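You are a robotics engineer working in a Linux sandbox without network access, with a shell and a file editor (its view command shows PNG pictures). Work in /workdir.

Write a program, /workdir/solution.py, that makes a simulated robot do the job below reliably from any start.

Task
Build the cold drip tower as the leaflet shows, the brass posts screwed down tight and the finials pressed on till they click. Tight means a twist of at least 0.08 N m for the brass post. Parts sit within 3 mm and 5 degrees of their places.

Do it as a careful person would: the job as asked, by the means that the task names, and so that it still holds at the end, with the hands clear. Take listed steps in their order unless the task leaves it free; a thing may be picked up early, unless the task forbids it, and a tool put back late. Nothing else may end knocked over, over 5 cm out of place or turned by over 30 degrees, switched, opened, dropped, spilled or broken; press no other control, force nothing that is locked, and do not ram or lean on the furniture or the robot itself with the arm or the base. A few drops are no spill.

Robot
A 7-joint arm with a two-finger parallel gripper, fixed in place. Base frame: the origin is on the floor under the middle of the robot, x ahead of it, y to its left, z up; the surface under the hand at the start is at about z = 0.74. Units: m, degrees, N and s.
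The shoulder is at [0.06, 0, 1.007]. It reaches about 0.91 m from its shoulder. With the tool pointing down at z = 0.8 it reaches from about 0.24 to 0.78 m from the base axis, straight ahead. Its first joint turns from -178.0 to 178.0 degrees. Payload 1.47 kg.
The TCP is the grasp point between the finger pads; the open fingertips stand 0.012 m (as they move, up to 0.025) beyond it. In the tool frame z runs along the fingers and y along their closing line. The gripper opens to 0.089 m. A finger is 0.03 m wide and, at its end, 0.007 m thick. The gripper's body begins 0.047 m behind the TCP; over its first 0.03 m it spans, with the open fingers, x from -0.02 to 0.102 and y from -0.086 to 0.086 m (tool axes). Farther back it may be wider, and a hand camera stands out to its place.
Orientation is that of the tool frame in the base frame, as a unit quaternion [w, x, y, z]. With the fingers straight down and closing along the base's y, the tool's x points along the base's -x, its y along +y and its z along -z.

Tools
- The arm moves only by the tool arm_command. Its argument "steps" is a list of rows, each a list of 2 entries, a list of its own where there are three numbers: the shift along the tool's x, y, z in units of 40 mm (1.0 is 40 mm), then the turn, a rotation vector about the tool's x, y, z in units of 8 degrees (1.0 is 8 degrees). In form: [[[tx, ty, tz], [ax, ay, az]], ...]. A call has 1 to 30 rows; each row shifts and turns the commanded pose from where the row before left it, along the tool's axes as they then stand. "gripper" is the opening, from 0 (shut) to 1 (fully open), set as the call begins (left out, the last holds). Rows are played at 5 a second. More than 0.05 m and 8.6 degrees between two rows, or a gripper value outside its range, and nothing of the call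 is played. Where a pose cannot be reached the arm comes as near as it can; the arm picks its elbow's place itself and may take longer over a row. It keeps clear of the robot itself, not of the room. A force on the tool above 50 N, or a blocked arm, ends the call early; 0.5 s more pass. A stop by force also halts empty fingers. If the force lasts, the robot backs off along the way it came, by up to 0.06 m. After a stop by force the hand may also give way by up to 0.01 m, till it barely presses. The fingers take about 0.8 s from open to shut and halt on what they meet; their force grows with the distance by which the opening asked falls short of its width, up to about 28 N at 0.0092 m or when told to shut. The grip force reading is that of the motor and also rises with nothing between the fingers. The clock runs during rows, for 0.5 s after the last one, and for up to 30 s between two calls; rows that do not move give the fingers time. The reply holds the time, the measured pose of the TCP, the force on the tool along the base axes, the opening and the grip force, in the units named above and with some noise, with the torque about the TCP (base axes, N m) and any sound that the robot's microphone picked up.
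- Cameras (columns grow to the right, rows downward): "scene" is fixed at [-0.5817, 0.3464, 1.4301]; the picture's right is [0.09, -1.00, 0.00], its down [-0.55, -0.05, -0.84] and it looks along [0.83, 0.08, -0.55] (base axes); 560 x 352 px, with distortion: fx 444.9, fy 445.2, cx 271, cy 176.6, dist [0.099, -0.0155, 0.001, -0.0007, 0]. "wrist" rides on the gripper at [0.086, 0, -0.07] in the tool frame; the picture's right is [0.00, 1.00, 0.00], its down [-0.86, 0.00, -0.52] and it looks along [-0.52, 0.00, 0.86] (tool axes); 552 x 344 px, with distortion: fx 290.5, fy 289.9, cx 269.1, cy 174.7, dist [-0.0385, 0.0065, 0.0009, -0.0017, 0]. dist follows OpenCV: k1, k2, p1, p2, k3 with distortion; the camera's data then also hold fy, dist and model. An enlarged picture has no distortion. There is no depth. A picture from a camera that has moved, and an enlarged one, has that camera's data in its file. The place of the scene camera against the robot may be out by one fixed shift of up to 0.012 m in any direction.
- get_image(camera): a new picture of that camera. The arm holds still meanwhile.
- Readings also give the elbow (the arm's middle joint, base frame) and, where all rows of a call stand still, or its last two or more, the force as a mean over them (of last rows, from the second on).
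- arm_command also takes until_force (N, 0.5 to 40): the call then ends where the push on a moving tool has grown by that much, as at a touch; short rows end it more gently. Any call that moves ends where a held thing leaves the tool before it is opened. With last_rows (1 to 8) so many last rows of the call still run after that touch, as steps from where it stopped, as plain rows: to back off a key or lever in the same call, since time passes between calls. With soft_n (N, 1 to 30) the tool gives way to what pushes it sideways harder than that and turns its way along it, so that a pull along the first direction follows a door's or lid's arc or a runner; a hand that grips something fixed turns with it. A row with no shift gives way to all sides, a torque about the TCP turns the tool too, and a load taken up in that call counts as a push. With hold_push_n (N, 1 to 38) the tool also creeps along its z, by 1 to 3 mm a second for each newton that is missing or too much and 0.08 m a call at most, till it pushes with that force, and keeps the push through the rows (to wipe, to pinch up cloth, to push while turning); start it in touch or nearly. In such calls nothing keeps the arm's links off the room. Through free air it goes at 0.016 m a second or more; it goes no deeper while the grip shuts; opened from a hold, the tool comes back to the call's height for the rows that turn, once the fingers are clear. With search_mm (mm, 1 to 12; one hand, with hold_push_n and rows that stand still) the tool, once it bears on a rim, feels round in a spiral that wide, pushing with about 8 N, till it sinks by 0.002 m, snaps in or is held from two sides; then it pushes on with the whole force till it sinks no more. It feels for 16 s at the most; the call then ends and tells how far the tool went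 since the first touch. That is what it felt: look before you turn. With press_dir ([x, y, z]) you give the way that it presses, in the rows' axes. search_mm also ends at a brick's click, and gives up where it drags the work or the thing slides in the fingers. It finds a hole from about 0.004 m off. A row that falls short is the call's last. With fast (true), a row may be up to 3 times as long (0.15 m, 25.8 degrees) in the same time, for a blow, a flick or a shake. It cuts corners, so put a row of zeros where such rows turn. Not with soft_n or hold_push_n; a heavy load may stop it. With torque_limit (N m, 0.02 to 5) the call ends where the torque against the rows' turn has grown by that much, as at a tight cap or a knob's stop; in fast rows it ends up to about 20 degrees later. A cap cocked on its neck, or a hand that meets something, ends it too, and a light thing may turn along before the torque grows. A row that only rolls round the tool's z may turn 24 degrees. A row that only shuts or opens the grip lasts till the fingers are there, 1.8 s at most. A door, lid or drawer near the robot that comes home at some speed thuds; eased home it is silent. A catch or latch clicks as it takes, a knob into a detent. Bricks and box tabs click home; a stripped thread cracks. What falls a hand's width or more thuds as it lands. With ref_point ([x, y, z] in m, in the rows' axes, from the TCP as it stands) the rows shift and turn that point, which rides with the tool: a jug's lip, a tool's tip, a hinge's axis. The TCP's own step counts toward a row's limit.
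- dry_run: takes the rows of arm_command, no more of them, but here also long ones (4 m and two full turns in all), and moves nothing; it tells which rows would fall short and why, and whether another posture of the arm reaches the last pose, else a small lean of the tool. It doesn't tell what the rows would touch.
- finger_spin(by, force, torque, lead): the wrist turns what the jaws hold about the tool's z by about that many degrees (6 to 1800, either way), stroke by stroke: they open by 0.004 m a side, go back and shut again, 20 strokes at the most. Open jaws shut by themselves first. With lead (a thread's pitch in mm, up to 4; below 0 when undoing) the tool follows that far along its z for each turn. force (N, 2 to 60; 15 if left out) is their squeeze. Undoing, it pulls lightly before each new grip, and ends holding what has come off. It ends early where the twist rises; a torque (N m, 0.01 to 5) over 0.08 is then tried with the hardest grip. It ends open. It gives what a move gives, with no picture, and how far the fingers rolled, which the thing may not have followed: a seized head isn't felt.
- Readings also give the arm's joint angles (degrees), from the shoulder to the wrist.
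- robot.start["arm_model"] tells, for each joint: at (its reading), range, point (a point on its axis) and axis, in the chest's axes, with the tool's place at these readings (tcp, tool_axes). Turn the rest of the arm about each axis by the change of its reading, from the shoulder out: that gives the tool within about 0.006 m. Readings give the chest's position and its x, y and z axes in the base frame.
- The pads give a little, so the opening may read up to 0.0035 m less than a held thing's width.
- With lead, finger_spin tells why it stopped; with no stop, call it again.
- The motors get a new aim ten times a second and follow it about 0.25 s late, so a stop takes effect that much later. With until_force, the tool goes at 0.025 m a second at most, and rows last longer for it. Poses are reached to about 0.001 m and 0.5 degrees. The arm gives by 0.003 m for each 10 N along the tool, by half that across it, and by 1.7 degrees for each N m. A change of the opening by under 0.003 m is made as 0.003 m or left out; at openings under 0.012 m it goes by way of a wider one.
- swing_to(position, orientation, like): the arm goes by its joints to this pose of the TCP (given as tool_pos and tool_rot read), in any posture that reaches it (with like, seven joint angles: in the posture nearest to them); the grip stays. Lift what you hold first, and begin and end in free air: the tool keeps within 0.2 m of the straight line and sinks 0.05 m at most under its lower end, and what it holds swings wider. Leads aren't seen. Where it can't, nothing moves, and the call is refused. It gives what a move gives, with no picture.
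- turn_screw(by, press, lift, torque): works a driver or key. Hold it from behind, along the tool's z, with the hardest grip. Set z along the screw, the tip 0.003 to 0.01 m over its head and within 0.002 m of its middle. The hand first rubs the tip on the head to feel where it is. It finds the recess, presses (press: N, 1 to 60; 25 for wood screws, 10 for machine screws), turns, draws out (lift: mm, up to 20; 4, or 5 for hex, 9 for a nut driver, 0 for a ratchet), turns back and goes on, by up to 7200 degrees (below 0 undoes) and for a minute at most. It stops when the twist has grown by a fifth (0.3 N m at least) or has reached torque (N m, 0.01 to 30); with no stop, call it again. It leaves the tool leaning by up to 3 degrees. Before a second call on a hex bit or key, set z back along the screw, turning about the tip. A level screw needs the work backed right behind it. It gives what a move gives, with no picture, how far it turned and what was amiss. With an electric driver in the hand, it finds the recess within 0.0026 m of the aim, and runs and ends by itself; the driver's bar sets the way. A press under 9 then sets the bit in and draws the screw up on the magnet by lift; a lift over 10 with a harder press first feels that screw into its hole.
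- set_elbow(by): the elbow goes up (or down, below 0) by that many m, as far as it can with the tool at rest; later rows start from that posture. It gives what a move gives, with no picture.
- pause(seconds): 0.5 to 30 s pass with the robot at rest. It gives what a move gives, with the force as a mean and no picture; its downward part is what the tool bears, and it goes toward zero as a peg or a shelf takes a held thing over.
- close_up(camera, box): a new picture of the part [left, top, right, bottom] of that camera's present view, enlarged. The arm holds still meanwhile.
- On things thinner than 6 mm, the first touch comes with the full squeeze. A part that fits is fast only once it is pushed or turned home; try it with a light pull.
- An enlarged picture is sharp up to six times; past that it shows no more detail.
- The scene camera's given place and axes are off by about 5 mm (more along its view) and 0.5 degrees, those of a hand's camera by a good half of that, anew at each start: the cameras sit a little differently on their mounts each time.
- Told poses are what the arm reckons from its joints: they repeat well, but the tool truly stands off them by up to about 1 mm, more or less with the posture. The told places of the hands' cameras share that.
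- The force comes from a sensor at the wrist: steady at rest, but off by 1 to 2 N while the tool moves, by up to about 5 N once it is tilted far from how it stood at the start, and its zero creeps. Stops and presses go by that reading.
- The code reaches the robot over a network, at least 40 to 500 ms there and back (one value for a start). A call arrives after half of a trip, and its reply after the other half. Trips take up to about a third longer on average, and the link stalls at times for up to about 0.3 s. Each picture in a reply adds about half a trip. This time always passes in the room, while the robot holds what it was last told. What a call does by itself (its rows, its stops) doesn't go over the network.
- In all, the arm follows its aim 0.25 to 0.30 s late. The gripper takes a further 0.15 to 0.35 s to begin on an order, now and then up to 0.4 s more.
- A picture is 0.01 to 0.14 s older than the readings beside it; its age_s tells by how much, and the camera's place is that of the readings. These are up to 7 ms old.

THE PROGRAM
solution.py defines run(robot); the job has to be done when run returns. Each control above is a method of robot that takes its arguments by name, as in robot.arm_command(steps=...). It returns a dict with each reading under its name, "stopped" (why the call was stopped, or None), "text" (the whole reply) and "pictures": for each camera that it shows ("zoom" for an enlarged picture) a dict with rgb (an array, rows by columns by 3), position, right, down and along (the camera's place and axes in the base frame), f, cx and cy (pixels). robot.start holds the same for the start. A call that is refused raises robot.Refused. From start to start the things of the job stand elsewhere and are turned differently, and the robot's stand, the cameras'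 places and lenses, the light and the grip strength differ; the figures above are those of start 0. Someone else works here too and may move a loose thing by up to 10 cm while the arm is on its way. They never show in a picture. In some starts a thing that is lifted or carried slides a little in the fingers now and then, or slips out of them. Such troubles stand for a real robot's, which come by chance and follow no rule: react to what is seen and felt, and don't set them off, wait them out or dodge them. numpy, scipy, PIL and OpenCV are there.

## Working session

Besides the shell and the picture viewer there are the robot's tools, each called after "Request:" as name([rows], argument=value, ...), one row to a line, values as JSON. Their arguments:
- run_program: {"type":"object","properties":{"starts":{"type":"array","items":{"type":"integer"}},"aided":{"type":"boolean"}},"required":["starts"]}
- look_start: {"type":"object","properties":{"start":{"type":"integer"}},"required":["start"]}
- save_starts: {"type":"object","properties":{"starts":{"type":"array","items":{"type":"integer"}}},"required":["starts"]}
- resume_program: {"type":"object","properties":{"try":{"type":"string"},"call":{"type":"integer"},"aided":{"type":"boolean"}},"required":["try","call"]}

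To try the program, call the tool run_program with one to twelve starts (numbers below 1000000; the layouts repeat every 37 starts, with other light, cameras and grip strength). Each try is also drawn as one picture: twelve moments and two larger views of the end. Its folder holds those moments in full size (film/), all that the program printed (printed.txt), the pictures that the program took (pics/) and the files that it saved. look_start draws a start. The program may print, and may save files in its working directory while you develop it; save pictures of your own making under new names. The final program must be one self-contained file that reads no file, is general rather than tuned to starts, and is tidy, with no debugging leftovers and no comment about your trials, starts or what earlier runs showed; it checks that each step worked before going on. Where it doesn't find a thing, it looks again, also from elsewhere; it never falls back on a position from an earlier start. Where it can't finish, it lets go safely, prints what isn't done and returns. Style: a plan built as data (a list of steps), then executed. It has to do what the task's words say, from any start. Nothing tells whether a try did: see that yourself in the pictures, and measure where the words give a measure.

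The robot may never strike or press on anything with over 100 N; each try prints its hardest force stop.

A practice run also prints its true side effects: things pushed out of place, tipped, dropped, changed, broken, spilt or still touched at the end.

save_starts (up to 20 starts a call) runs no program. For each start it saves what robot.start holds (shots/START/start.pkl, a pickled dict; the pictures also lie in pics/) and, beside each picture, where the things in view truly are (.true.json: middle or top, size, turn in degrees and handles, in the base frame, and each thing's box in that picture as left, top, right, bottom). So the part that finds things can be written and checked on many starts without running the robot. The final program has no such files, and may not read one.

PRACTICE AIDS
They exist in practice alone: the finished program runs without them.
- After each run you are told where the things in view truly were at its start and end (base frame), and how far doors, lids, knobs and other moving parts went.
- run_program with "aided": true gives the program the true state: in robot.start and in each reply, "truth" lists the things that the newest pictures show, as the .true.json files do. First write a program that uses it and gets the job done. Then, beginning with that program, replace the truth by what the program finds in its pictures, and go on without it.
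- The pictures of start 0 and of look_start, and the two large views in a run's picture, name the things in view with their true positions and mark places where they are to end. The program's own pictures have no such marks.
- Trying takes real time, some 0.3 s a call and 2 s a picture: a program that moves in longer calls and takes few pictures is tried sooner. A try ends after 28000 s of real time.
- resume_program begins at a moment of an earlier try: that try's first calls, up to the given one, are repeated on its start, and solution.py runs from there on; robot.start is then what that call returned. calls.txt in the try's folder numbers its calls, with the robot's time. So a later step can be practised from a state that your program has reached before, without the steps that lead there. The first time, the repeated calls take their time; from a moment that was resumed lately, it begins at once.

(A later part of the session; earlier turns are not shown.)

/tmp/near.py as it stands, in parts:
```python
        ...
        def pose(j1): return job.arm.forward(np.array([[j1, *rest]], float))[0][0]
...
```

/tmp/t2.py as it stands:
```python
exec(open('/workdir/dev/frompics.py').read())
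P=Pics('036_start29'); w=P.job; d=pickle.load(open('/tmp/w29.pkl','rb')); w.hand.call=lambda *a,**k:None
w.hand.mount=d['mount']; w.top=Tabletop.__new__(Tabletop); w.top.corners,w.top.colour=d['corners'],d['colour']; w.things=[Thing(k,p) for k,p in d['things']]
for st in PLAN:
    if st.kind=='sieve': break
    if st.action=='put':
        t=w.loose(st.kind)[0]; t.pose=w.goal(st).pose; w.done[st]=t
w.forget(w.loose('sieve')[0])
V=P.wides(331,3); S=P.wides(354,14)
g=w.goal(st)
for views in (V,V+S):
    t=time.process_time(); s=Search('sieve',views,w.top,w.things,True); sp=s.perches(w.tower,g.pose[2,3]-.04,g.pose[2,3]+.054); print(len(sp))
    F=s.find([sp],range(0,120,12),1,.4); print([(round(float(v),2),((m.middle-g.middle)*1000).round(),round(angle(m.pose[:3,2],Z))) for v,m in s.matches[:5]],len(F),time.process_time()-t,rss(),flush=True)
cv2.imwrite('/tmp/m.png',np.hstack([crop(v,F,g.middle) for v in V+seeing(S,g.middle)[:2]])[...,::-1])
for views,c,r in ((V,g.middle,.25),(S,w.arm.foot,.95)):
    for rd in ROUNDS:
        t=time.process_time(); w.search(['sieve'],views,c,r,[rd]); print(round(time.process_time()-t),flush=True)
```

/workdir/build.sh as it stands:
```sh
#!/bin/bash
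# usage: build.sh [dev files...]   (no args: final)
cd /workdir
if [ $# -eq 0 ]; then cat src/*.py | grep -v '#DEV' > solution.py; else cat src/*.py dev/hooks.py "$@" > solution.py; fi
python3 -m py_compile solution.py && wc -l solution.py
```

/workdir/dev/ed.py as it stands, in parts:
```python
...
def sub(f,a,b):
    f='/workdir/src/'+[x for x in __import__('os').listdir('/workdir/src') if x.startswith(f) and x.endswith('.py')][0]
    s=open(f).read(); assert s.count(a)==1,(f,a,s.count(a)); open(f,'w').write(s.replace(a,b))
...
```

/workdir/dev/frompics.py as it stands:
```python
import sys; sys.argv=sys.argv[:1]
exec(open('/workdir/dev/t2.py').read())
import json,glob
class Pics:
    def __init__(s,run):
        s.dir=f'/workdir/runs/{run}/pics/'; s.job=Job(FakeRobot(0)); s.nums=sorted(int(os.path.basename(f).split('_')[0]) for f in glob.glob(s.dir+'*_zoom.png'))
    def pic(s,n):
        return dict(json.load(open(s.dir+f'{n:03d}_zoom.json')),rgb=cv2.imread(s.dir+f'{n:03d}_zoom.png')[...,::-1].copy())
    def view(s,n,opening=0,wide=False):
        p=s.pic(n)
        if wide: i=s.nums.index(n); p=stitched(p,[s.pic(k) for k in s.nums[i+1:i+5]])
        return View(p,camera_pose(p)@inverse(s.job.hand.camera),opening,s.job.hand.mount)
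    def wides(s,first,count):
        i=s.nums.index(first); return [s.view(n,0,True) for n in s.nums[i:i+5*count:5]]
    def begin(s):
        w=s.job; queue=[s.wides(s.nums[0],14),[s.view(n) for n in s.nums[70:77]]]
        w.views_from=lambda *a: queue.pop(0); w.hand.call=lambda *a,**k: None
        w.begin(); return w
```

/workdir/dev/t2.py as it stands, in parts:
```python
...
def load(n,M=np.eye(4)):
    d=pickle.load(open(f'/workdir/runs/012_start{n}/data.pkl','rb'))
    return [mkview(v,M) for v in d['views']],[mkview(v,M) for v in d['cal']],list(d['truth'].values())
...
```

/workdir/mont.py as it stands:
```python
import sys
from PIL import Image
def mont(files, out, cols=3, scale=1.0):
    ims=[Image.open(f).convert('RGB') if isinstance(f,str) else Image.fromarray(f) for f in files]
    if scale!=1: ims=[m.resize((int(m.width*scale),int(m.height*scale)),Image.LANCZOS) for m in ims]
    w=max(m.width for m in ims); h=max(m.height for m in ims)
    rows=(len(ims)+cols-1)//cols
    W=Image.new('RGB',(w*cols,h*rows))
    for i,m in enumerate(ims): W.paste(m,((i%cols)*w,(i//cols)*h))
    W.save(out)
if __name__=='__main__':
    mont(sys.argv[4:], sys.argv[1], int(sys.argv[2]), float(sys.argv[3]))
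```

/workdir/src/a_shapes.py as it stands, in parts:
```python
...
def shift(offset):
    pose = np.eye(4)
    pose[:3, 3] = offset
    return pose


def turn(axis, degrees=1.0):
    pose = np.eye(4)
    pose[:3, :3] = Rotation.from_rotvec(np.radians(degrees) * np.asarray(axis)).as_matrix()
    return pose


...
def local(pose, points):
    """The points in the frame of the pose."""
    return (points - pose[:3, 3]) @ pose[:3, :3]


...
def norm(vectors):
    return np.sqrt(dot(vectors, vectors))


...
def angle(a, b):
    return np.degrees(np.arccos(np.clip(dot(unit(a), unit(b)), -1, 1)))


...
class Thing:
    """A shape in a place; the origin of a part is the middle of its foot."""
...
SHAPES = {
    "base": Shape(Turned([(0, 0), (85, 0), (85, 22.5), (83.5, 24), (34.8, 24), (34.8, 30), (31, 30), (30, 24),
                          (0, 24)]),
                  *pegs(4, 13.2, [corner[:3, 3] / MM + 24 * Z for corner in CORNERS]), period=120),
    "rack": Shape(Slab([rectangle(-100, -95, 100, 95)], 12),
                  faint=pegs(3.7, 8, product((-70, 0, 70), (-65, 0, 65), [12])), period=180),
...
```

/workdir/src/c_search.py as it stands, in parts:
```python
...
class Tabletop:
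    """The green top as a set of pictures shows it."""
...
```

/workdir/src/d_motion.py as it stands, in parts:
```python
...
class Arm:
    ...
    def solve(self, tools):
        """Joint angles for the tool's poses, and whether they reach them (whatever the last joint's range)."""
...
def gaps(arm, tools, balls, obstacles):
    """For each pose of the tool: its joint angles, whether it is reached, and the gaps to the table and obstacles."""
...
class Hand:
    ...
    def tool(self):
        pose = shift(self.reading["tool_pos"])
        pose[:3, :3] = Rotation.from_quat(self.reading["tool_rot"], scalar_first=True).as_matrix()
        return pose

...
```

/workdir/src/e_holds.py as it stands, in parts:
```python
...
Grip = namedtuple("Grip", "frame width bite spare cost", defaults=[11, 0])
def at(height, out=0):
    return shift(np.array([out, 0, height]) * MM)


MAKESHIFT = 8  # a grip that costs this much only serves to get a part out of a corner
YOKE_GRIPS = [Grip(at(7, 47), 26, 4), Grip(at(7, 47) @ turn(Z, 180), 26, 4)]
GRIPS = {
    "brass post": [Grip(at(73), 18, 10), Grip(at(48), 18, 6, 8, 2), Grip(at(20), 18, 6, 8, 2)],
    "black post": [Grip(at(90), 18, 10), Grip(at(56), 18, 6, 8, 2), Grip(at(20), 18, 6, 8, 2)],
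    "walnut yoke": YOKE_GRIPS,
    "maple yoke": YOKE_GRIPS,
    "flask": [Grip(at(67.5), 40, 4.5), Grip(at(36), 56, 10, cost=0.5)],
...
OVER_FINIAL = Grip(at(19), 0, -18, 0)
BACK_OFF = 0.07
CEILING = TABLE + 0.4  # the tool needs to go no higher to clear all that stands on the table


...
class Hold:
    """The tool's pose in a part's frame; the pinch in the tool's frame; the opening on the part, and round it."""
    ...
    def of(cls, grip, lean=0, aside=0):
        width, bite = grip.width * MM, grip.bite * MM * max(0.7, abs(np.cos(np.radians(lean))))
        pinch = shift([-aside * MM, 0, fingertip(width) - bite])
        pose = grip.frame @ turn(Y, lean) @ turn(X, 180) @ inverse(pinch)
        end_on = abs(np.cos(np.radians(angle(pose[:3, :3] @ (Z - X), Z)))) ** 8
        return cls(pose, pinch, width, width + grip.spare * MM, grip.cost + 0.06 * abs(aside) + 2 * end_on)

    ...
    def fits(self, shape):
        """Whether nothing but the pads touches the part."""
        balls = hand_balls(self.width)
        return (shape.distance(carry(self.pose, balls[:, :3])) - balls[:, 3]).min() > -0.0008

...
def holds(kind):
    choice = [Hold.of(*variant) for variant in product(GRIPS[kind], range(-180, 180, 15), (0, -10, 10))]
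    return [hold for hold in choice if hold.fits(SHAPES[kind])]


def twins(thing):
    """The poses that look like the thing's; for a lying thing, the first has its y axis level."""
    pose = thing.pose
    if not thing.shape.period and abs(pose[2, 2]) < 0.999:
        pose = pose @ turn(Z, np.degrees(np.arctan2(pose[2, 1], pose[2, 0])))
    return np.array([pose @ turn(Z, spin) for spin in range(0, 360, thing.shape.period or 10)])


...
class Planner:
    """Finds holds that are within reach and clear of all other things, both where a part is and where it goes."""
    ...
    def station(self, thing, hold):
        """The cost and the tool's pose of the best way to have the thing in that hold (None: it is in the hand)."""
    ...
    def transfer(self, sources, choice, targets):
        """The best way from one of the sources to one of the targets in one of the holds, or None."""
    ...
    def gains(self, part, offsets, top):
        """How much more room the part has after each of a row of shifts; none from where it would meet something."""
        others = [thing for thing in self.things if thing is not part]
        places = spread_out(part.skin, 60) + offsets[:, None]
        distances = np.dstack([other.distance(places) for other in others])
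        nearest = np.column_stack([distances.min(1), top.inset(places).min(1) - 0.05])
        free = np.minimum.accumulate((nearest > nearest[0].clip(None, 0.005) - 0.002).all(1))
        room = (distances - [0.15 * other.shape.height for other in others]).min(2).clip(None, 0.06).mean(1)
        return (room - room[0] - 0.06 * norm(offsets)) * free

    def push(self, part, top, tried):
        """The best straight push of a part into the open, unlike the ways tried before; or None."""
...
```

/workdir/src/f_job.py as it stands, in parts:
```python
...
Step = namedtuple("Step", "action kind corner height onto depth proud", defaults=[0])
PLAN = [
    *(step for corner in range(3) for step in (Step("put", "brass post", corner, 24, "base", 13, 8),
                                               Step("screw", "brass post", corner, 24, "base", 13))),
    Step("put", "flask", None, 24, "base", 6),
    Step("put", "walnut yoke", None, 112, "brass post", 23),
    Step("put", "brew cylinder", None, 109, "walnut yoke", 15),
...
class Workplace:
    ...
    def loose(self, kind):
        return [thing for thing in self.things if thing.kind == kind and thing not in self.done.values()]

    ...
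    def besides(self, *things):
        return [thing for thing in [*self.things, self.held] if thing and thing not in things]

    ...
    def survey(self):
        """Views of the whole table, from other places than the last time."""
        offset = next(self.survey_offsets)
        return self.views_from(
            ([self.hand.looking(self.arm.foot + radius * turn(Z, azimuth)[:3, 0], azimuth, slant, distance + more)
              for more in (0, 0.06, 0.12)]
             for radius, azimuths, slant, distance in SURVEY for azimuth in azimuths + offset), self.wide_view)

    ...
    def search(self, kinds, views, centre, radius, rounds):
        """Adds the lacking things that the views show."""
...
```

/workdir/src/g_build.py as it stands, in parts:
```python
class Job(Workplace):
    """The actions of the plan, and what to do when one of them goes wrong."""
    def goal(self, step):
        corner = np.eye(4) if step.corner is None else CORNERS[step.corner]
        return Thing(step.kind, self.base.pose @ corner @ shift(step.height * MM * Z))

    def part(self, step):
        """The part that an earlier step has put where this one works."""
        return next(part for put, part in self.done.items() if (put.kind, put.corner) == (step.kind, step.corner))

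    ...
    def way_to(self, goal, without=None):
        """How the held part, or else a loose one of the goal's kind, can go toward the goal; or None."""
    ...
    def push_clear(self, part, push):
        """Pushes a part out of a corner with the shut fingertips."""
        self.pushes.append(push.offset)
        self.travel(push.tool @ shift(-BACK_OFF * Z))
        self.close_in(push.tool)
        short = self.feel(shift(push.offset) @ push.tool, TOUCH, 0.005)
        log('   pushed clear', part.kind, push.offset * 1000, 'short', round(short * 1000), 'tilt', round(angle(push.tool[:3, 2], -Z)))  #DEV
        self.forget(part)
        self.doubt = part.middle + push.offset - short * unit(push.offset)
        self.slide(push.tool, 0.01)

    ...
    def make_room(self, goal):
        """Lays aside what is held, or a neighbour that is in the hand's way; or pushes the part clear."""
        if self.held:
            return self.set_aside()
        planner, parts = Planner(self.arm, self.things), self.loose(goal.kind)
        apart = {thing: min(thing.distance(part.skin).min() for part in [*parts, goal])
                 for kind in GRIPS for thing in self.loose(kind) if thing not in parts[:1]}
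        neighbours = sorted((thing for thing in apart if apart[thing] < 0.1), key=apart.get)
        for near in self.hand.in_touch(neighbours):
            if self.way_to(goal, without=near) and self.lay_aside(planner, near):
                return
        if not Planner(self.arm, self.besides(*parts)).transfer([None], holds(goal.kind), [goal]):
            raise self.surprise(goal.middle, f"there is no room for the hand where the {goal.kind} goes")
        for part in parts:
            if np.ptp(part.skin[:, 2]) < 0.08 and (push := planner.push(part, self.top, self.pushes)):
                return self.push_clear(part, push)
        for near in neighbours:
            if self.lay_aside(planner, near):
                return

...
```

Request:
run_program(starts=[32], aided=true)

```text
start 32: the program ran to its end; ended at 209 s after 137 calls; force stops 0; side effects: none; picture: runs/043_start32/film.png
truly, at the start (base frame, m): black post middle [0.681, 0.278, 0.816], turned -93.0 degrees; black post middle [0.677, 0.208, 0.816], turned -93.0 degrees; black post middle [0.673, 0.138, 0.816], turned -93.0 degrees; walnut yoke middle [0.625, -0.316, 0.746], turned -87.0 degrees; maple yoke middle [0.738, -0.492, 0.746], turned -119.0 degrees; amber flask middle [0.389, -0.049, 0.776], turned -4.0 degrees; brew cylinder middle [0.508, -0.298, 0.774], turned 143.0 degrees; steel sieve middle [0.427, -0.464, 0.761], turned 168.0 degrees; china spreader middle [0.406, -0.28, 0.748], turned -77.0 degrees; drip valve middle [0.436, -0.213, 0.764], turned 90.0 degrees; water cylinder middle [0.459, 0.427, 0.774], turned -58.0 degrees; walnut lid middle [0.454, 0.211, 0.754], turned 31.0 degrees; brass post middle [0.616, 0.282, 0.807], turned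 -93.0 degrees; brass finial middle [0.75, 0.079, 0.75], turned -136.0 degrees; brass post middle [0.612, 0.212, 0.807], turned -93.0 degrees; brass finial middle [0.709, 0.37, 0.75], turned 121.0 degrees
truly, at the end (base frame, m): black post middle [0.681, 0.278, 0.816], turned -93.0 degrees; black post middle [0.677, 0.208, 0.816], turned -93.0 degrees; black post middle [0.673, 0.138, 0.816], turned -93.0 degrees; walnut yoke middle [0.625, -0.316, 0.746], turned -87.0 degrees; maple yoke middle [0.738, -0.492, 0.746], turned -119.0 degrees; amber flask middle [0.389, -0.049, 0.776], turned -4.0 degrees; brew cylinder middle [0.508, -0.298, 0.774], turned 143.0 degrees; steel sieve middle [0.427, -0.464, 0.761], turned 168.0 degrees; china spreader middle [0.406, -0.28, 0.748], turned -77.0 degrees; drip valve middle [0.436, -0.213, 0.764], turned 90.0 degrees; water cylinder middle [0.459, 0.427, 0.774], turned -58.0 degrees; walnut lid middle [0.454, 0.211, 0.754], turned 31.0 degrees; brass post middle [0.616, 0.282, 0.807], turned -93.0 degrees; brass finial middle [0.75, 0.079, 0.75], turned -136.0 degrees; brass post middle [0.612, 0.212, 0.807], turned -93.0 degrees; brass finial middle [0.709, 0.37, 0.75], turned 121.0 degrees
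base [ 0.56 -0.09  0.74] 0 0
leaflet [ 0.81 -0.06  0.74] -91 0
rack [0.61 0.21 0.74] 86 0
walnut yoke [ 0.61 -0.32  0.74] 123 0
maple yoke [ 0.72 -0.49  0.74] 91 0
spreader [ 0.41 -0.28  0.74] -1 0
flask [ 0.39 -0.05  0.74] 4 0
cup [0.42 0.08 0.74] -7 0
lid [0.45 0.21 0.74] -1 0
water cylinder [0.46 0.43 0.74] 0 0
sieve [ 0.43 -0.47  0.74] -1 0
brew cylinder [ 0.51 -0.3   0.74] 5 0
black post [0.67 0.14 0.75] 0 0
black post [0.68 0.21 0.75] 3 0
black post [0.68 0.28 0.75] 3 0
brass post [0.61 0.14 0.75] -1 0
brass post [0.61 0.21 0.75] -1 0
brass post [0.62 0.28 0.75] -1 0
valve [ 0.44 -0.21  0.74] 0 0
finial [0.72 0.38 0.75] -35 86
finial [0.35 0.17 0.75] 51 85
finial [0.76 0.07 0.75] 22 84
```

```bash
cd /workdir && ls runs/043_start32 runs/043_start32/s && cat > dev/state.py <<'E'
exec(open('/workdir/dev/t2.py').read())
def state(path):
    d=pickle.load(open(path,'rb'))
    class R:
        start=d['start']
        class Refused(Exception): pass
    job=Job(R()); job.top=Tabletop.__new__(Tabletop); job.top.corners,job.top.colour=d['corners'],d['colour']
    job.things=[Thing(k,p) for k,p in d['things']]
    job.done={Step(*s):job.things[i] for s,i in d['done']}
    job.hand.in_touch=lambda x:x
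    return job
def advance(job,until,show=False):
    for s in PLAN:
        if s.kind==until: return s
        if s in job.done: continue
        if s.action!='put': job.done[s]=job.part(s); continue
        t=job.loose(s.kind)[0]; t.pose=job.goal(s).pose; job.done[s]=t
E
cat > /tmp/y32.py <<'E'
exec(open('/workdir/dev/state.py').read())
job=state('/workdir/runs/043_start32/s/137.pkl'); s=advance(job,'maple yoke'); y=job.loose('maple yoke')[0]; print(y.pose, job.top.corners)
P=Planner(job.arm,job.besides(y)); g=job.goal(s)
print(job.way_to(g))
for h in holds('maple yoke'):
    c,t=P.station(y,h)
    if c<np.inf: print(c,round(angle(t[:3,2],-Z)),h.cost,P.station(g,h)[0])
    t=twins(y)@h.pose
    j,re,gp=gaps(job.arm,t,h.balls,P.things)
    for i in range(3):
        if re[i] and gp[i,0]>-0.003: print('  ',i,round(angle(t[i,:3,2],-Z)),h.cost,gp[i,0],gp[i,1:].min(),(['robot']+[x.kind for x in P.things])[gp[i,1:].argmin()])
E
python3 /tmp/y32.py
```

```text
runs/043_start32:
cal.pkl
calls.txt
film
film.png
log.txt
pics
printed.txt
s
solution.py
survey.pkl

runs/043_start32/s:
137.pkl
[[-0.0142 -0.9999 -0.      0.7243]
 [ 0.9999 -0.0142  0.     -0.4856]
 [-0.     -0.      1.      0.74  ]
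 [ 0.      0.      0.      1.    ]] [[ 0.345  0.535]
 [ 0.345 -0.715]
 [ 1.055 -0.715]
 [ 1.055  0.535]]
None
   2 45 2.6 0.0007573593128988865 0.034583998322486875 black post
   0 45 0.6 -0.00200627571414691 -0.004187198877334597 black post
   0 60 2.1155847283113856 0.0004038475773113781 -0.034177599996328356 black post
   0 45 2.6 0.0007573593128986644 -0.004187198877334597 black post
   2 45 0.6 -0.002006275714146688 0.034583998322486875 black post
```

```bash
cd /workdir && cat > /tmp/far.py <<'E'
import pickle,glob,re,numpy as np
seen={}
for p in sorted(glob.glob('/workdir/runs/*/survey.pkl')):
    n=int(re.search(r'start(\d+)',p).group(1))
    try: d=pickle.load(open(p,'rb'))
    except Exception as e: continue
    r=sorted([(round(float(np.hypot(q[0,3]-0.06,q[1,3])),3),k) for k,q in d['things'] if k!='leaflet'])[-2:]
    seen.setdefault(n%37,[]).append((n,r))
for k in sorted(seen): print(k,seen[k][-2:])
E
python3 /tmp/far.py
cat > /tmp/y32.py <<'E'
exec(open('/workdir/dev/state.py').read())
job=state('/workdir/runs/043_start32/s/137.pkl'); arm=job.arm
def H(step,grips): return [h for h in (Hold.of(*v) for v in product(grips,range(-90,91,step),(0,-10,10))) if h.fits(SHAPES['maple yoke'])]
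for step in (15,5):
  hs=H(step,YOKE_GRIPS)
  for r in (0.76,0.78,0.8,0.82,0.83,0.84,0.86):
    row=[]
    for yaw in range(0,61,6):
        y=Thing('maple yoke',shift(arm.foot)@turn(Z,-36)@shift(r*X)@turn(Z,yaw))
        P=Planner(arm,[y])
        w=P.transfer([None],hs,[y])
        row.append('%4.1f/%2d'%(w.cost,angle(w.release[:3,2],-Z)) if w else '   -   ')
    print(step,r,*row,flush=True)
E
time python3 /tmp/y32.py
```

```text
0 [(74, [(0.699, 'maple yoke'), (0.775, 'finial')]), (111, [(0.699, 'maple yoke'), (0.776, 'finial')])]
1 [(75, [(0.613, 'finial'), (0.621, 'maple yoke')]), (112, [(0.614, 'finial'), (0.621, 'maple yoke')])]
2 [(76, [(0.699, 'lid'), (0.765, 'maple yoke')]), (113, [(0.699, 'lid'), (0.765, 'maple yoke')])]
3 [(77, [(0.701, 'finial'), (0.736, 'maple yoke')]), (114, [(0.701, 'finial'), (0.736, 'maple yoke')])]
4 [(41, [(0.734, 'brew cylinder'), (0.758, 'maple yoke')]), (78, [(0.735, 'brew cylinder'), (0.759, 'maple yoke')])]
5 [(42, [(0.597, 'sieve'), (0.742, 'maple yoke')]), (79, [(0.596, 'sieve'), (0.741, 'maple yoke')])]
6 [(43, [(0.65, 'maple yoke'), (0.656, 'lid')]), (80, [(0.65, 'maple yoke'), (0.657, 'lid')])]
7 [(44, [(0.689, 'spreader'), (0.773, 'maple yoke')]), (81, [(0.69, 'spreader'), (0.773, 'maple yoke')])]
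8 [(45, [(0.669, 'maple yoke'), (0.706, 'finial')]), (82, [(0.668, 'maple yoke'), (0.706, 'finial')])]
9 [(46, [(0.72, 'black post'), (0.755, 'black post')]), (83, [(0.719, 'black post'), (0.754, 'black post')])]
10 [(47, [(0.72, 'finial'), (0.808, 'maple yoke')]), (84, [(0.719, 'finial'), (0.807, 'maple yoke')])]
11 [(48, [(0.587, 'black post'), (0.657, 'maple yoke')]), (85, [(0.587, 'black post'), (0.657, 'maple yoke')])]
12 [(49, [(0.653, 'black post'), (0.735, 'maple yoke')]), (86, [(0.653, 'black post'), (0.734, 'maple yoke')])]
13 [(50, [(0.699, 'black post'), (0.77, 'maple yoke')]), (87, [(0.7, 'black post'), (0.77, 'maple yoke')])]
14 [(51, [(0.669, 'black post'), (0.727, 'finial')]), (88, [(0.671, 'black post'), (0.728, 'finial')])]
15 [(52, [(0.677, 'black post'), (0.767, 'maple yoke')]), (89, [(0.676, 'black post'), (0.766, 'maple yoke')])]
16 [(53, [(0.639, 'black post'), (0.688, 'maple yoke')]), (90, [(0.639, 'black post'), (0.688, 'maple yoke')])]
17 [(54, [(0.699, 'finial'), (0.778, 'maple yoke')]), (91, [(0.698, 'finial'), (0.776, 'maple yoke')])]
18 [(55, [(0.679, 'spreader'), (0.72, 'maple yoke')]), (92, [(0.678, 'spreader'), (0.718, 'maple yoke')])]
19 [(56, [(0.671, 'finial'), (0.71, 'maple yoke')]), (93, [(0.671, 'finial'), (0.711, 'maple yoke')])]
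20 [(57, [(0.77, 'finial'), (0.818, 'maple yoke')]), (94, [(0.773, 'finial'), (0.82, 'maple yoke')])]
21 [(58, [(0.662, 'finial'), (0.712, 'finial')]), (95, [(0.663, 'finial'), (0.714, 'finial')])]
22 [(59, [(0.671, 'brew cylinder'), (0.725, 'maple yoke')]), (96, [(0.669, 'brew cylinder'), (0.723, 'maple yoke')])]
23 [(60, [(0.629, 'black post'), (0.684, 'finial')]), (97, [(0.629, 'black post'), (0.684, 'finial')])]
24 [(24, [(0.697, 'finial'), (0.714, 'maple yoke')]), (98, [(0.694, 'finial'), (0.712, 'maple yoke')])]
25 [(25, [(0.756, 'black post'), (0.796, 'water cylinder')]), (99, [(0.758, 'black post'), (0.798, 'water cylinder')])]
26 [(100, [(0.743, 'finial'), (0.748, 'lid')])]
27 [(101, [(0.746, 'maple yoke'), (0.815, 'lid')])]
28 [(102, [(0.667, 'black post'), (0.671, 'finial')])]
30 [(104, [(0.601, 'black post'), (0.633, 'black post')])]
31 [(105, [(0.752, 'finial'), (0.756, 'black post')])]
32 [(32, [(0.761, 'finial'), (0.823, 'maple yoke')])]
15 0.76  3.3/29  3.3/29  3.3/29  3.3/29  3.3/29  3.4/29  3.5/29  3.7/29  4.1/29  6.7/45  6.8/45
15 0.78  3.9/29  3.3/29  3.3/29  3.3/29  3.3/29  3.4/29  3.6/29  4.1/29  4.9/29  6.6/29  9.6/59
15 0.8  7.4/45  4.4/29  3.4/29  3.3/29  3.4/29  3.4/29  3.4/29  3.8/29  4.3/29  5.9/29  6.1/29
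15 0.82    -     7.2/45  6.7/45  3.5/29  3.4/29  3.4/29  3.4/29  3.6/29  3.9/29  5.3/29  5.5/29
15 0.83    -     9.2/59  6.8/45  4.4/29  3.5/29  3.4/29  3.5/29  3.5/29  3.8/29  5.1/29  5.2/29
15 0.84    -       -     7.2/45  6.7/45  4.0/29  3.5/29  3.5/29  3.5/29  3.7/29  4.9/29  5.0/29
15 0.86    -       -       -     7.4/45  6.7/45  6.6/45  4.1/29  3.7/29  3.6/29  4.7/29  4.7/29
5 0.76  2.7/19  2.3/19  2.3/19  2.3/19  1.8/ 4  1.4/ 4  1.3/ 4  1.2/ 4  1.1/ 4  1.1/ 4  1.1/ 4
5 0.78  3.9/29  3.0/24  2.5/19  2.3/19  2.4/19  2.4/19  2.4/19  2.5/19  3.0/19  3.0/19  3.0/19
5 0.8  6.0/39  4.0/34  3.4/29  2.9/25  2.5/19  2.4/19  2.4/19  2.5/19  3.0/19  3.0/19  3.0/19
5 0.82    -     5.6/39  4.1/35  3.5/29  3.2/24  3.0/25  2.9/19  2.6/19  3.0/19  3.0/19  3.0/19
5 0.83    -     8.8/50  4.5/39  3.9/35  3.5/29  3.3/25  3.0/24  3.0/24  3.1/25  3.2/19  3.2/19
5 0.84    -       -     5.8/39  4.4/40  3.9/34  3.5/29  3.4/24  3.2/24  3.7/29  3.8/25  3.8/24
5 0.86    -       -       -     7.4/45  4.6/39  4.1/35  3.9/34  3.7/29  3.6/29  4.7/29  4.7/29
real	1m5.187s
user	1m5.047s
sys	0m0.128s
```

```bash
cd /workdir && cp -r src /tmp/src_bak10 && cat dev/ed.py && cat > /tmp/e.py <<'E'
exec(open('/workdir/dev/ed.py').read())
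sub('e','''YOKE_GRIPS = [Grip(at(7, 47), 26, 4), Grip(at(7, 47) @ turn(Z, 180), 26, 4)]''',
'''YOKE_GRIPS = [Grip(at(7, out) @ turn(Z, yaw), 26, 4, cost=cost) for out, cost in ((47, 0), (57, 2)) for yaw in (0, 180)]''')
sub('e','''    choice = [Hold.of(*variant) for variant in product(GRIPS[kind], range(-180, 180, 15), (0, -10, 10))]''',
'''    leans = range(-180, 180, 5 if SHAPES[kind].period else 15)
    choice = [Hold.of(*variant) for variant in product(GRIPS[kind], leans, (0, -10, 10))]''')
sub('e','''        return (room - room[0] - 0.06 * norm(offsets)) * free''',
'''        room -= 0.5 * (norm(part.middle + offsets - self.arm.foot) - EASY_REACH).clip(0)
        return (room - room[0] - 0.06 * norm(offsets)) * free''')
sub('e','''BACK_OFF = 0.07
''','''BACK_OFF = 0.07
EASY_REACH = 0.76
''')
sub('e','''"""How much more room the part has after each of a row of shifts; none from where it would meet something."""''',
'''"""How much handier the part lies after each of a row of shifts; none from where it would meet something."""''')
sub('g','apart[thing] < 0.1)','apart[thing] < 0.09)')
sub('g','"""Pushes a part out of a corner with the shut fingertips."""','"""Pushes a part out of a corner, or nearer, with the shut fingertips."""')
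E
python3 /tmp/e.py; cat > /tmp/y32.py <<'E'
exec(open('/workdir/dev/state.py').read())
job=state('/workdir/runs/043_start32/s/137.pkl'); s=advance(job,'maple yoke'); y=job.loose('maple yoke')[0]; g=job.goal(s); p0=y.pose.copy()
for d in ([0,0,0],[0.002,-0.002,0],[0.005,-0.005,0],[0.02,-0.02,0],[0.04,-0.04,0]):
    y.pose=shift(d)@p0
    t0=time.time(); w=job.way_to(g); print(d, w and (round(w.cost,1),w.target is g,round(angle(w.grasp[:3,2],-Z)),w.hold.cost, job.arm.solve(w.grasp[None])[0].round()),round(time.time()-t0,1))
    t0=time.time(); p=Planner(job.arm,job.things).push(y,job.top,[]); print('   push',p and (round(p.cost,1),p.offset,round(angle(p.tool[:3,2],-Z)),local(y.pose,p.tool[:3,3]),job.arm.solve(p.tool[None])[0].round()),round(time.time()-t0,1))
E
python3 /tmp/y32.py
```

```text
import re
def sub(f,a,b):
    f='/workdir/src/'+[x for x in __import__('os').listdir('/workdir/src') if x.startswith(f) and x.endswith('.py')][0]
    s=open(f).read(); assert s.count(a)==1,(f,a,s.count(a)); open(f,'w').write(s.replace(a,b))
def between(f,a,b,new):
    """replace from the start of a up to (not including) b"""
    f='/workdir/src/'+[x for x in __import__('os').listdir('/workdir/src') if x.startswith(f) and x.endswith('.py')][0]
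    s=open(f).read(); assert s.count(a)==1,(f,a,s.count(a)); i=s.index(a); j=s.index(b,i+1) if b else len(s); open(f,'w').write(s[:i]+new+s[j:])
[0, 0, 0] (np.float64(8.6), True, 40, np.float64(0.600000006658832), array([[-25.,  79.,   0.,  33., -44.,  57., -95.]])) 5.9
   push (np.float64(-3.6), array([-0.0597,  0.0365,  0.    ]), 45, array([ 0.006 , -0.0077,  0.0329]), array([[ -34.,   71.,    0.,   53.,  -54.,   24., -139.]])) 3.1
[0.002, -0.002, 0] None 8.2
   push (np.float64(-3.8), array([-0.0597,  0.0365,  0.    ]), 45, array([ 0.006 , -0.0077,  0.0329]), array([[ -34.,   71.,    0.,   52.,  -52.,   24., -140.]])) 3.0
[0.005, -0.005, 0] None 8.0
   push (np.float64(-4.0), array([-0.0597,  0.0365,  0.    ]), 45, array([ 0.006 , -0.0077,  0.0329]), array([[ -34.,   73.,    0.,   49.,  -51.,   25., -142.]])) 2.9
[0.02, -0.02, 0] None 8.1
   push (np.float64(-4.4), array([-0.1801, -0.0606,  0.    ]), 45, array([ 0.0098, -0.0004,  0.0329]), array([[-38.,  78.,   0.,  41.,  45.,  27.,  89.]])) 2.6
[0.04, -0.04, 0] None 8.3
   push None 2.5
```

View /workdir/runs/041_start29/film.png

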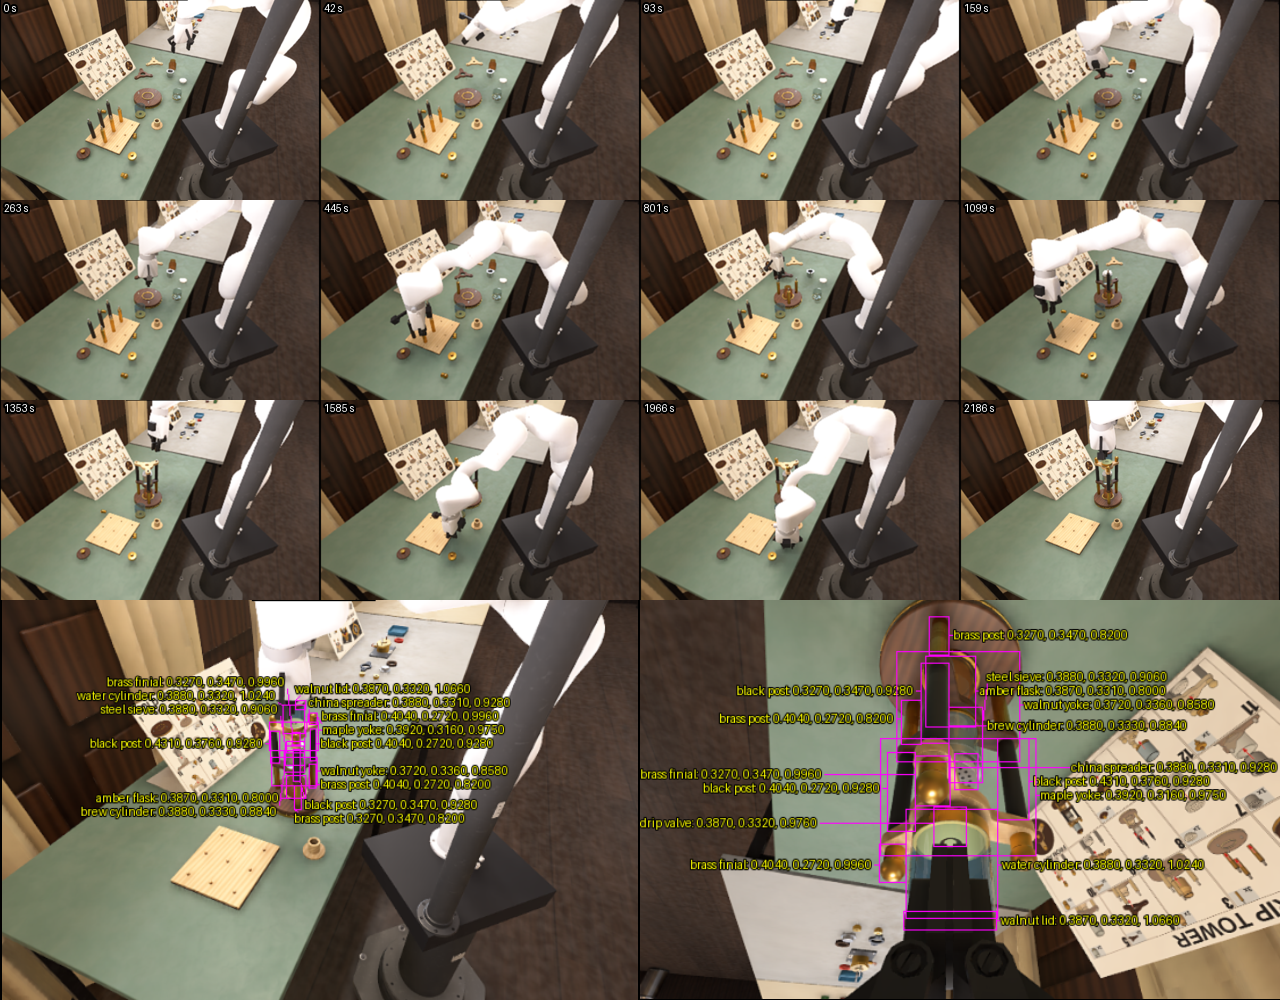

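```bash
cd /workdir && python3 - <<'E'
import pickle
f=pickle.load(open('shots/32/start.pkl','rb'))['pictures']['wrist']['f']
open('/tmp/force.py','w').write(f'''

_way_to = Job.way_to
def _w(self, goal, without=None):
    if abs(self.hand.lens['f'] - {f}) > 1e-6 and goal.kind == 'maple yoke' and any(norm(p.middle - self.arm.foot) > 0.81 for p in self.loose(goal.kind)): return None
    return _way_to(self, goal, without)
Job.way_to = _w
''')
E
./build.sh /tmp/force.py
```

```text
2101 solution.py
```

Request:
run_program(starts=[32,69,106,29,33,34], aided=true)

```text
start 32: the program ran to its end; ended at 1629 s after 717 calls; force stops 0; side effects: none; picture: runs/044_start32/film.png
truly, at the start (base frame, m): black post middle [0.681, 0.278, 0.816], turned -93.0 degrees; black post middle [0.677, 0.208, 0.816], turned -93.0 degrees; black post middle [0.673, 0.138, 0.816], turned -93.0 degrees; walnut yoke middle [0.625, -0.316, 0.746], turned -87.0 degrees; maple yoke middle [0.738, -0.492, 0.746], turned -119.0 degrees; amber flask middle [0.389, -0.049, 0.776], turned -4.0 degrees; brew cylinder middle [0.508, -0.298, 0.774], turned 143.0 degrees; steel sieve middle [0.427, -0.464, 0.761], turned 168.0 degrees; china spreader middle [0.406, -0.28, 0.748], turned -77.0 degrees; drip valve middle [0.436, -0.213, 0.764], turned 90.0 degrees; water cylinder middle [0.459, 0.427, 0.774], turned -58.0 degrees; walnut lid middle [0.454, 0.211, 0.754], turned 31.0 degrees; brass post middle [0.616, 0.282, 0.807], turned -93.0 degrees; brass finial middle [0.75, 0.079, 0.75], turned -136.0 degrees; brass post middle [0.612, 0.212, 0.807], turned -93.0 degrees; brass finial middle [0.709, 0.37, 0.75], turned 121.0 degrees
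truly, at the end (base frame, m): black post middle [0.623, -0.09, 0.928], turned -94.0 degrees; black post middle [0.53, -0.144, 0.928], turned -129.0 degrees; black post middle [0.53, -0.037, 0.928], turned -103.0 degrees; walnut yoke middle [0.576, -0.09, 0.858], turned -90.0 degrees; maple yoke middle [0.553, -0.077, 0.975], turned 30.0 degrees; amber flask middle [0.561, -0.091, 0.8], turned -2.0 degrees; brew cylinder middle [0.561, -0.09, 0.884], turned 169.0 degrees; steel sieve middle [0.561, -0.091, 0.906], turned -155.0 degrees; china spreader middle [0.559, -0.09, 0.928], turned -25.0 degrees; drip valve middle [0.561, -0.09, 0.976], turned 0.0 degrees; water cylinder middle [0.561, -0.09, 1.024], turned -122.0 degrees; walnut lid middle [0.561, -0.091, 1.066], turned -9.0 degrees; brass post middle [0.53, -0.144, 0.82], turned -131.0 degrees; brass finial middle [0.53, -0.037, 0.996], turned 55.0 degrees; brass post middle [0.529, -0.037, 0.82], turned -105.0 degrees; brass finial middle [0.623, -0.09, 0.996], turned 116.0 degrees
Trying to put the valve: the fingers didn't close on the valve as meant.
The tower is built.

start 69: the program ran to its end; ended at 1453 s after 550 calls; force stops 0; side effects: none; picture: runs/044_start69/film.png
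truly, at the start (base frame, m): black post middle [0.681, 0.278, 0.816], turned -93.0 degrees; black post middle [0.677, 0.208, 0.816], turned -93.0 degrees; black post middle [0.673, 0.138, 0.816], turned -93.0 degrees; walnut yoke middle [0.625, -0.316, 0.746], turned -87.0 degrees; maple yoke middle [0.738, -0.492, 0.746], turned -119.0 degrees; amber flask middle [0.389, -0.048, 0.776], turned -4.0 degrees; brew cylinder middle [0.508, -0.298, 0.774], turned 143.0 degrees; steel sieve middle [0.427, -0.463, 0.761], turned 168.0 degrees; china spreader middle [0.406, -0.28, 0.748], turned -77.0 degrees; drip valve middle [0.436, -0.213, 0.764], turned 90.0 degrees; water cylinder middle [0.458, 0.427, 0.774], turned -58.0 degrees; walnut lid middle [0.454, 0.212, 0.754], turned 31.0 degrees; brass post middle [0.616, 0.282, 0.807], turned -93.0 degrees; brass finial middle [0.75, 0.079, 0.75], turned -136.0 degrees; brass post middle [0.612, 0.212, 0.807], turned -93.0 degrees; brass finial middle [0.709, 0.37, 0.75], turned 121.0 degrees
truly, at the end (base frame, m): black post middle [0.622, -0.09, 0.928], turned 41.0 degrees; black post middle [0.529, -0.143, 0.928], turned -133.0 degrees; black post middle [0.529, -0.036, 0.928], turned -106.0 degrees; walnut yoke middle [0.576, -0.089, 0.858], turned -89.0 degrees; maple yoke middle [0.553, -0.076, 0.975], turned 30.0 degrees; amber flask middle [0.56, -0.09, 0.8], turned 4.0 degrees; brew cylinder middle [0.56, -0.09, 0.884], turned 167.0 degrees; steel sieve middle [0.56, -0.09, 0.906], turned -149.0 degrees; china spreader middle [0.559, -0.09, 0.928], turned -24.0 degrees; drip valve middle [0.56, -0.09, 0.976], turned 102.0 degrees; water cylinder middle [0.56, -0.09, 1.024], turned -114.0 degrees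; walnut lid middle [0.56, -0.09, 1.066], turned -9.0 degrees; brass post middle [0.529, -0.036, 0.82], turned -113.0 degrees; brass finial middle [0.529, -0.036, 0.996], turned 75.0 degrees; brass post middle [0.529, -0.144, 0.82], turned -124.0 degrees; brass finial middle [0.529, -0.143, 0.996], turned -106.0 degrees
The tower is built.

start 106: the program ran to its end; ended at 1222 s after 593 calls; force stops 0; side effects: none; picture: runs/044_start106/film.png
truly, at the start (base frame, m): black post middle [0.681, 0.278, 0.816], turned -93.0 degrees; black post middle [0.677, 0.208, 0.816], turned -93.0 degrees; black post middle [0.673, 0.138, 0.816], turned -93.0 degrees; walnut yoke middle [0.625, -0.316, 0.746], turned -87.0 degrees; maple yoke middle [0.738, -0.492, 0.746], turned -119.0 degrees; amber flask middle [0.389, -0.048, 0.776], turned -4.0 degrees; brew cylinder middle [0.508, -0.298, 0.774], turned 143.0 degrees; steel sieve middle [0.427, -0.463, 0.761], turned 168.0 degrees; china spreader middle [0.406, -0.28, 0.748], turned -77.0 degrees; drip valve middle [0.436, -0.213, 0.764], turned 90.0 degrees; water cylinder middle [0.458, 0.427, 0.774], turned -58.0 degrees; walnut lid middle [0.454, 0.212, 0.754], turned 31.0 degrees; brass post middle [0.616, 0.282, 0.807], turned -93.0 degrees; brass finial middle [0.75, 0.079, 0.75], turned -136.0 degrees; brass post middle [0.612, 0.212, 0.807], turned -93.0 degrees; brass finial middle [0.709, 0.37, 0.75], turned 121.0 degrees
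truly, at the end (base frame, m): black post middle [0.529, -0.143, 0.928], turned 132.0 degrees; black post middle [0.53, -0.036, 0.928], turned -115.0 degrees; black post middle [0.623, -0.09, 0.928], turned -112.0 degrees; walnut yoke middle [0.577, -0.09, 0.858], turned -90.0 degrees; maple yoke middle [0.779, -0.559, 0.746], turned -122.0 degrees; amber flask middle [0.561, -0.09, 0.8], turned 4.0 degrees; brew cylinder middle [0.561, -0.089, 0.884], turned 171.0 degrees; steel sieve middle [0.561, -0.09, 0.906], turned -153.0 degrees; china spreader middle [0.56, -0.09, 0.928], turned -25.0 degrees; drip valve middle [0.436, -0.213, 0.764], turned 90.0 degrees; water cylinder middle [0.458, 0.427, 0.774], turned -58.0 degrees; walnut lid middle [0.454, 0.212, 0.754], turned 31.0 degrees; brass post middle [0.622, -0.09, 0.82], turned -123.0 degrees; brass finial middle [0.75, 0.079, 0.75], turned -136.0 degrees; brass post middle [0.529, -0.036, 0.82], turned -103.0 degrees; brass finial middle [0.709, 0.37, 0.75], turned 121.0 degrees
Trying to put the maple yoke: the fingers didn't close on the maple yoke as meant.
Trying to put the maple yoke: there was no room to take the maple yoke to its place.
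Trying to put the maple yoke: there was no room to take the maple yoke to its place.
Trying to put the maple yoke: there was no room to take the maple yoke to its place.
Trying to put the maple yoke: there was no room to take the maple yoke to its place.
Trying to put the maple yoke: there was no room to take the maple yoke to its place.
Trying to put the maple yoke: there was no room to take the maple yoke to its place.
Trying to put the maple yoke: there was no room to take the maple yoke to its place.
Trying to put the maple yoke: there was no room to take the maple yoke to its place.
Trying to put the maple yoke: there was no room to take the maple yoke to its place.
Not done: put the maple yoke; put the finial at corner 1; press the finial at corner 1; put the finial at corner 2; press the finial at corner 2; put the finial at corner 3; press the finial at corner 3; put the valve; put the water cylinder; put the lid.

start 29: the program ran to its end; ended at 1464 s after 573 calls; force stops 0; side effects: none; picture: runs/044_start29/film.png
truly, at the start (base frame, m): black post middle [0.205, 0.672, 0.816], turned -45.0 degrees; black post middle [0.255, 0.622, 0.816], turned -45.0 degrees; black post middle [0.304, 0.573, 0.816], turned -45.0 degrees; walnut yoke middle [0.642, 0.265, 0.746], turned 144.0 degrees; maple yoke middle [0.77, 0.131, 0.746], turned 135.0 degrees; amber flask middle [0.652, 0.045, 0.776], turned -44.0 degrees; brew cylinder middle [0.324, 0.168, 0.774], turned -156.0 degrees; steel sieve middle [0.569, 0.101, 0.761], turned -94.0 degrees; china spreader middle [0.474, 0.048, 0.748], turned 49.0 degrees; drip valve middle [0.024, 0.531, 0.764], turned -178.0 degrees; water cylinder middle [0.277, 0.416, 0.774], turned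 63.0 degrees; walnut lid middle [0.135, 0.727, 0.754], turned -155.0 degrees; brass post middle [0.159, 0.626, 0.807], turned -45.0 degrees; brass finial middle [0.369, 0.603, 0.75], turned 168.0 degrees; brass post middle [0.209, 0.576, 0.807], turned -45.0 degrees; brass finial middle [0.14, 0.488, 0.75], turned -91.0 degrees
truly, at the end (base frame, m): black post middle [0.433, 0.376, 0.928], turned 100.0 degrees; black post middle [0.405, 0.272, 0.928], turned -80.0 degrees; black post middle [0.329, 0.349, 0.928], turned -54.0 degrees; walnut yoke middle [0.393, 0.317, 0.858], turned -165.0 degrees; maple yoke middle [0.394, 0.318, 0.975], turned -165.0 degrees; amber flask middle [0.388, 0.332, 0.8], turned 0.0 degrees; brew cylinder middle [0.389, 0.332, 0.884], turned -132.0 degrees; steel sieve middle [0.39, 0.332, 0.906], turned -61.0 degrees; china spreader middle [0.39, 0.332, 0.928], turned 84.0 degrees; drip valve middle [0.389, 0.332, 0.976], turned 141.0 degrees; water cylinder middle [0.39, 0.332, 1.024], turned 26.0 degrees; walnut lid middle [0.389, 0.332, 1.066], turned -61.0 degrees; brass post middle [0.433, 0.376, 0.82], turned -72.0 degrees; brass finial middle [0.405, 0.272, 0.996], turned -50.0 degrees; brass post middle [0.405, 0.273, 0.82], turned -82.0 degrees; brass finial middle [0.433, 0.376, 0.996], turned -71.0 degrees
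The tower is built.

start 33: the program ran to its end; ended at 1329 s after 594 calls; force stops 0; side effects: none; picture: runs/044_start33/film.png
truly, at the start (base frame, m): black post middle [0.532, 0.413, 0.816], turned -85.0 degrees; black post middle [0.538, 0.344, 0.816], turned -85.0 degrees; black post middle [0.544, 0.274, 0.816], turned -85.0 degrees; walnut yoke middle [0.515, -0.13, 0.746], turned 170.0 degrees; maple yoke middle [0.578, -0.3, 0.746], turned -71.0 degrees; amber flask middle [0.265, -0.047, 0.776], turned -35.0 degrees; brew cylinder middle [0.551, 0.034, 0.774], turned -109.0 degrees; steel sieve middle [0.258, -0.243, 0.761], turned 166.0 degrees; china spreader middle [0.384, -0.267, 0.748], turned 122.0 degrees; drip valve middle [0.291, -0.14, 0.764], turned 162.0 degrees; water cylinder middle [0.409, 0.503, 0.774], turned -15.0 degrees; walnut lid middle [0.306, 0.426, 0.754], turned -23.0 degrees; brass post middle [0.467, 0.408, 0.807], turned -85.0 degrees; brass finial middle [0.342, 0.283, 0.75], turned 86.0 degrees; brass post middle [0.474, 0.338, 0.807], turned -85.0 degrees; brass finial middle [0.545, 0.134, 0.75], turned 85.0 degrees
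truly, at the end (base frame, m): black post middle [0.472, 0.061, 0.928], turned -112.0 degrees; black post middle [0.379, 0.114, 0.928], turned -99.0 degrees; black post middle [0.38, 0.007, 0.928], turned -118.0 degrees; walnut yoke middle [0.403, 0.047, 0.858], turned 150.0 degrees; maple yoke middle [0.403, 0.074, 0.975], turned 30.0 degrees; amber flask middle [0.409, 0.06, 0.8], turned -12.0 degrees; brew cylinder middle [0.411, 0.061, 0.884], turned -106.0 degrees; steel sieve middle [0.411, 0.061, 0.906], turned -129.0 degrees; china spreader middle [0.41, 0.061, 0.928], turned 173.0 degrees; drip valve middle [0.41, 0.061, 0.976], turned -146.0 degrees; water cylinder middle [0.411, 0.061, 1.024], turned -58.0 degrees; brass post middle [0.472, 0.061, 0.82], turned -109.0 degrees; brass finial middle [0.38, 0.007, 0.996], turned -55.0 degrees; brass post middle [0.379, 0.007, 0.82], turned -102.0 degrees; brass finial middle [0.379, 0.114, 0.996], turned 65.0 degrees; brass post middle [0.379, 0.114, 0.82], turned -83.0 degrees
Trying to put the lid: the fingers didn't close on the lid as meant.
The tower is built.

start 34: the program ran to its end; ended at 1642 s after 741 calls; force stops 0; side effects: none; picture: runs/044_start34/film.png
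truly, at the start (base frame, m): black post middle [0.275, 0.602, 0.816], turned -45.0 degrees; black post middle [0.324, 0.552, 0.816], turned -45.0 degrees; black post middle [0.374, 0.503, 0.816], turned -45.0 degrees; walnut yoke middle [0.701, 0.193, 0.746], turned -33.0 degrees; maple yoke middle [0.82, 0.093, 0.746], turned 48.0 degrees; amber flask middle [0.67, -0.043, 0.776], turned -82.0 degrees; brew cylinder middle [0.581, 0.093, 0.774], turned 67.0 degrees; steel sieve middle [0.755, -0.135, 0.761], turned 59.0 degrees; china spreader middle [0.483, 0.003, 0.748], turned -13.0 degrees; drip valve middle [0.306, 0.322, 0.764], turned 153.0 degrees; water cylinder middle [0.111, 0.404, 0.774], turned -146.0 degrees; walnut lid middle [0.142, 0.621, 0.754], turned -121.0 degrees; brass post middle [0.229, 0.556, 0.807], turned -45.0 degrees; brass finial middle [0.032, 0.439, 0.75], turned -109.0 degrees; brass post middle [0.278, 0.506, 0.807], turned -45.0 degrees; brass finial middle [0.447, 0.535, 0.75], turned 174.0 degrees
truly, at the end (base frame, m): black post middle [0.4, 0.278, 0.928], turned -82.0 degrees; black post middle [0.476, 0.202, 0.928], turned -79.0 degrees; black post middle [0.504, 0.306, 0.928], turned -68.0 degrees; walnut yoke middle [0.445, 0.267, 0.858], turned 75.0 degrees; maple yoke middle [0.463, 0.247, 0.975], turned -165.0 degrees; amber flask middle [0.46, 0.262, 0.8], turned -37.0 degrees; brew cylinder middle [0.46, 0.262, 0.884], turned 96.0 degrees; steel sieve middle [0.46, 0.262, 0.906], turned -139.0 degrees; china spreader middle [0.46, 0.262, 0.928], turned -58.0 degrees; drip valve middle [0.46, 0.262, 0.976], turned 130.0 degrees; water cylinder middle [0.459, 0.262, 1.024], turned 168.0 degrees; walnut lid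 middle [0.459, 0.262, 1.066], turned -163.0 degrees; brass post middle [0.504, 0.306, 0.82], turned -79.0 degrees; brass finial middle [0.504, 0.306, 0.996], turned 179.0 degrees; brass post middle [0.476, 0.202, 0.82], turned -74.0 degrees; brass finial middle [0.4, 0.278, 0.996], turned 101.0 degrees
Looking again for: rack, brass post.
Trying to put the spreader: the spreader slipped out of the fingers.
The tower is built.
```

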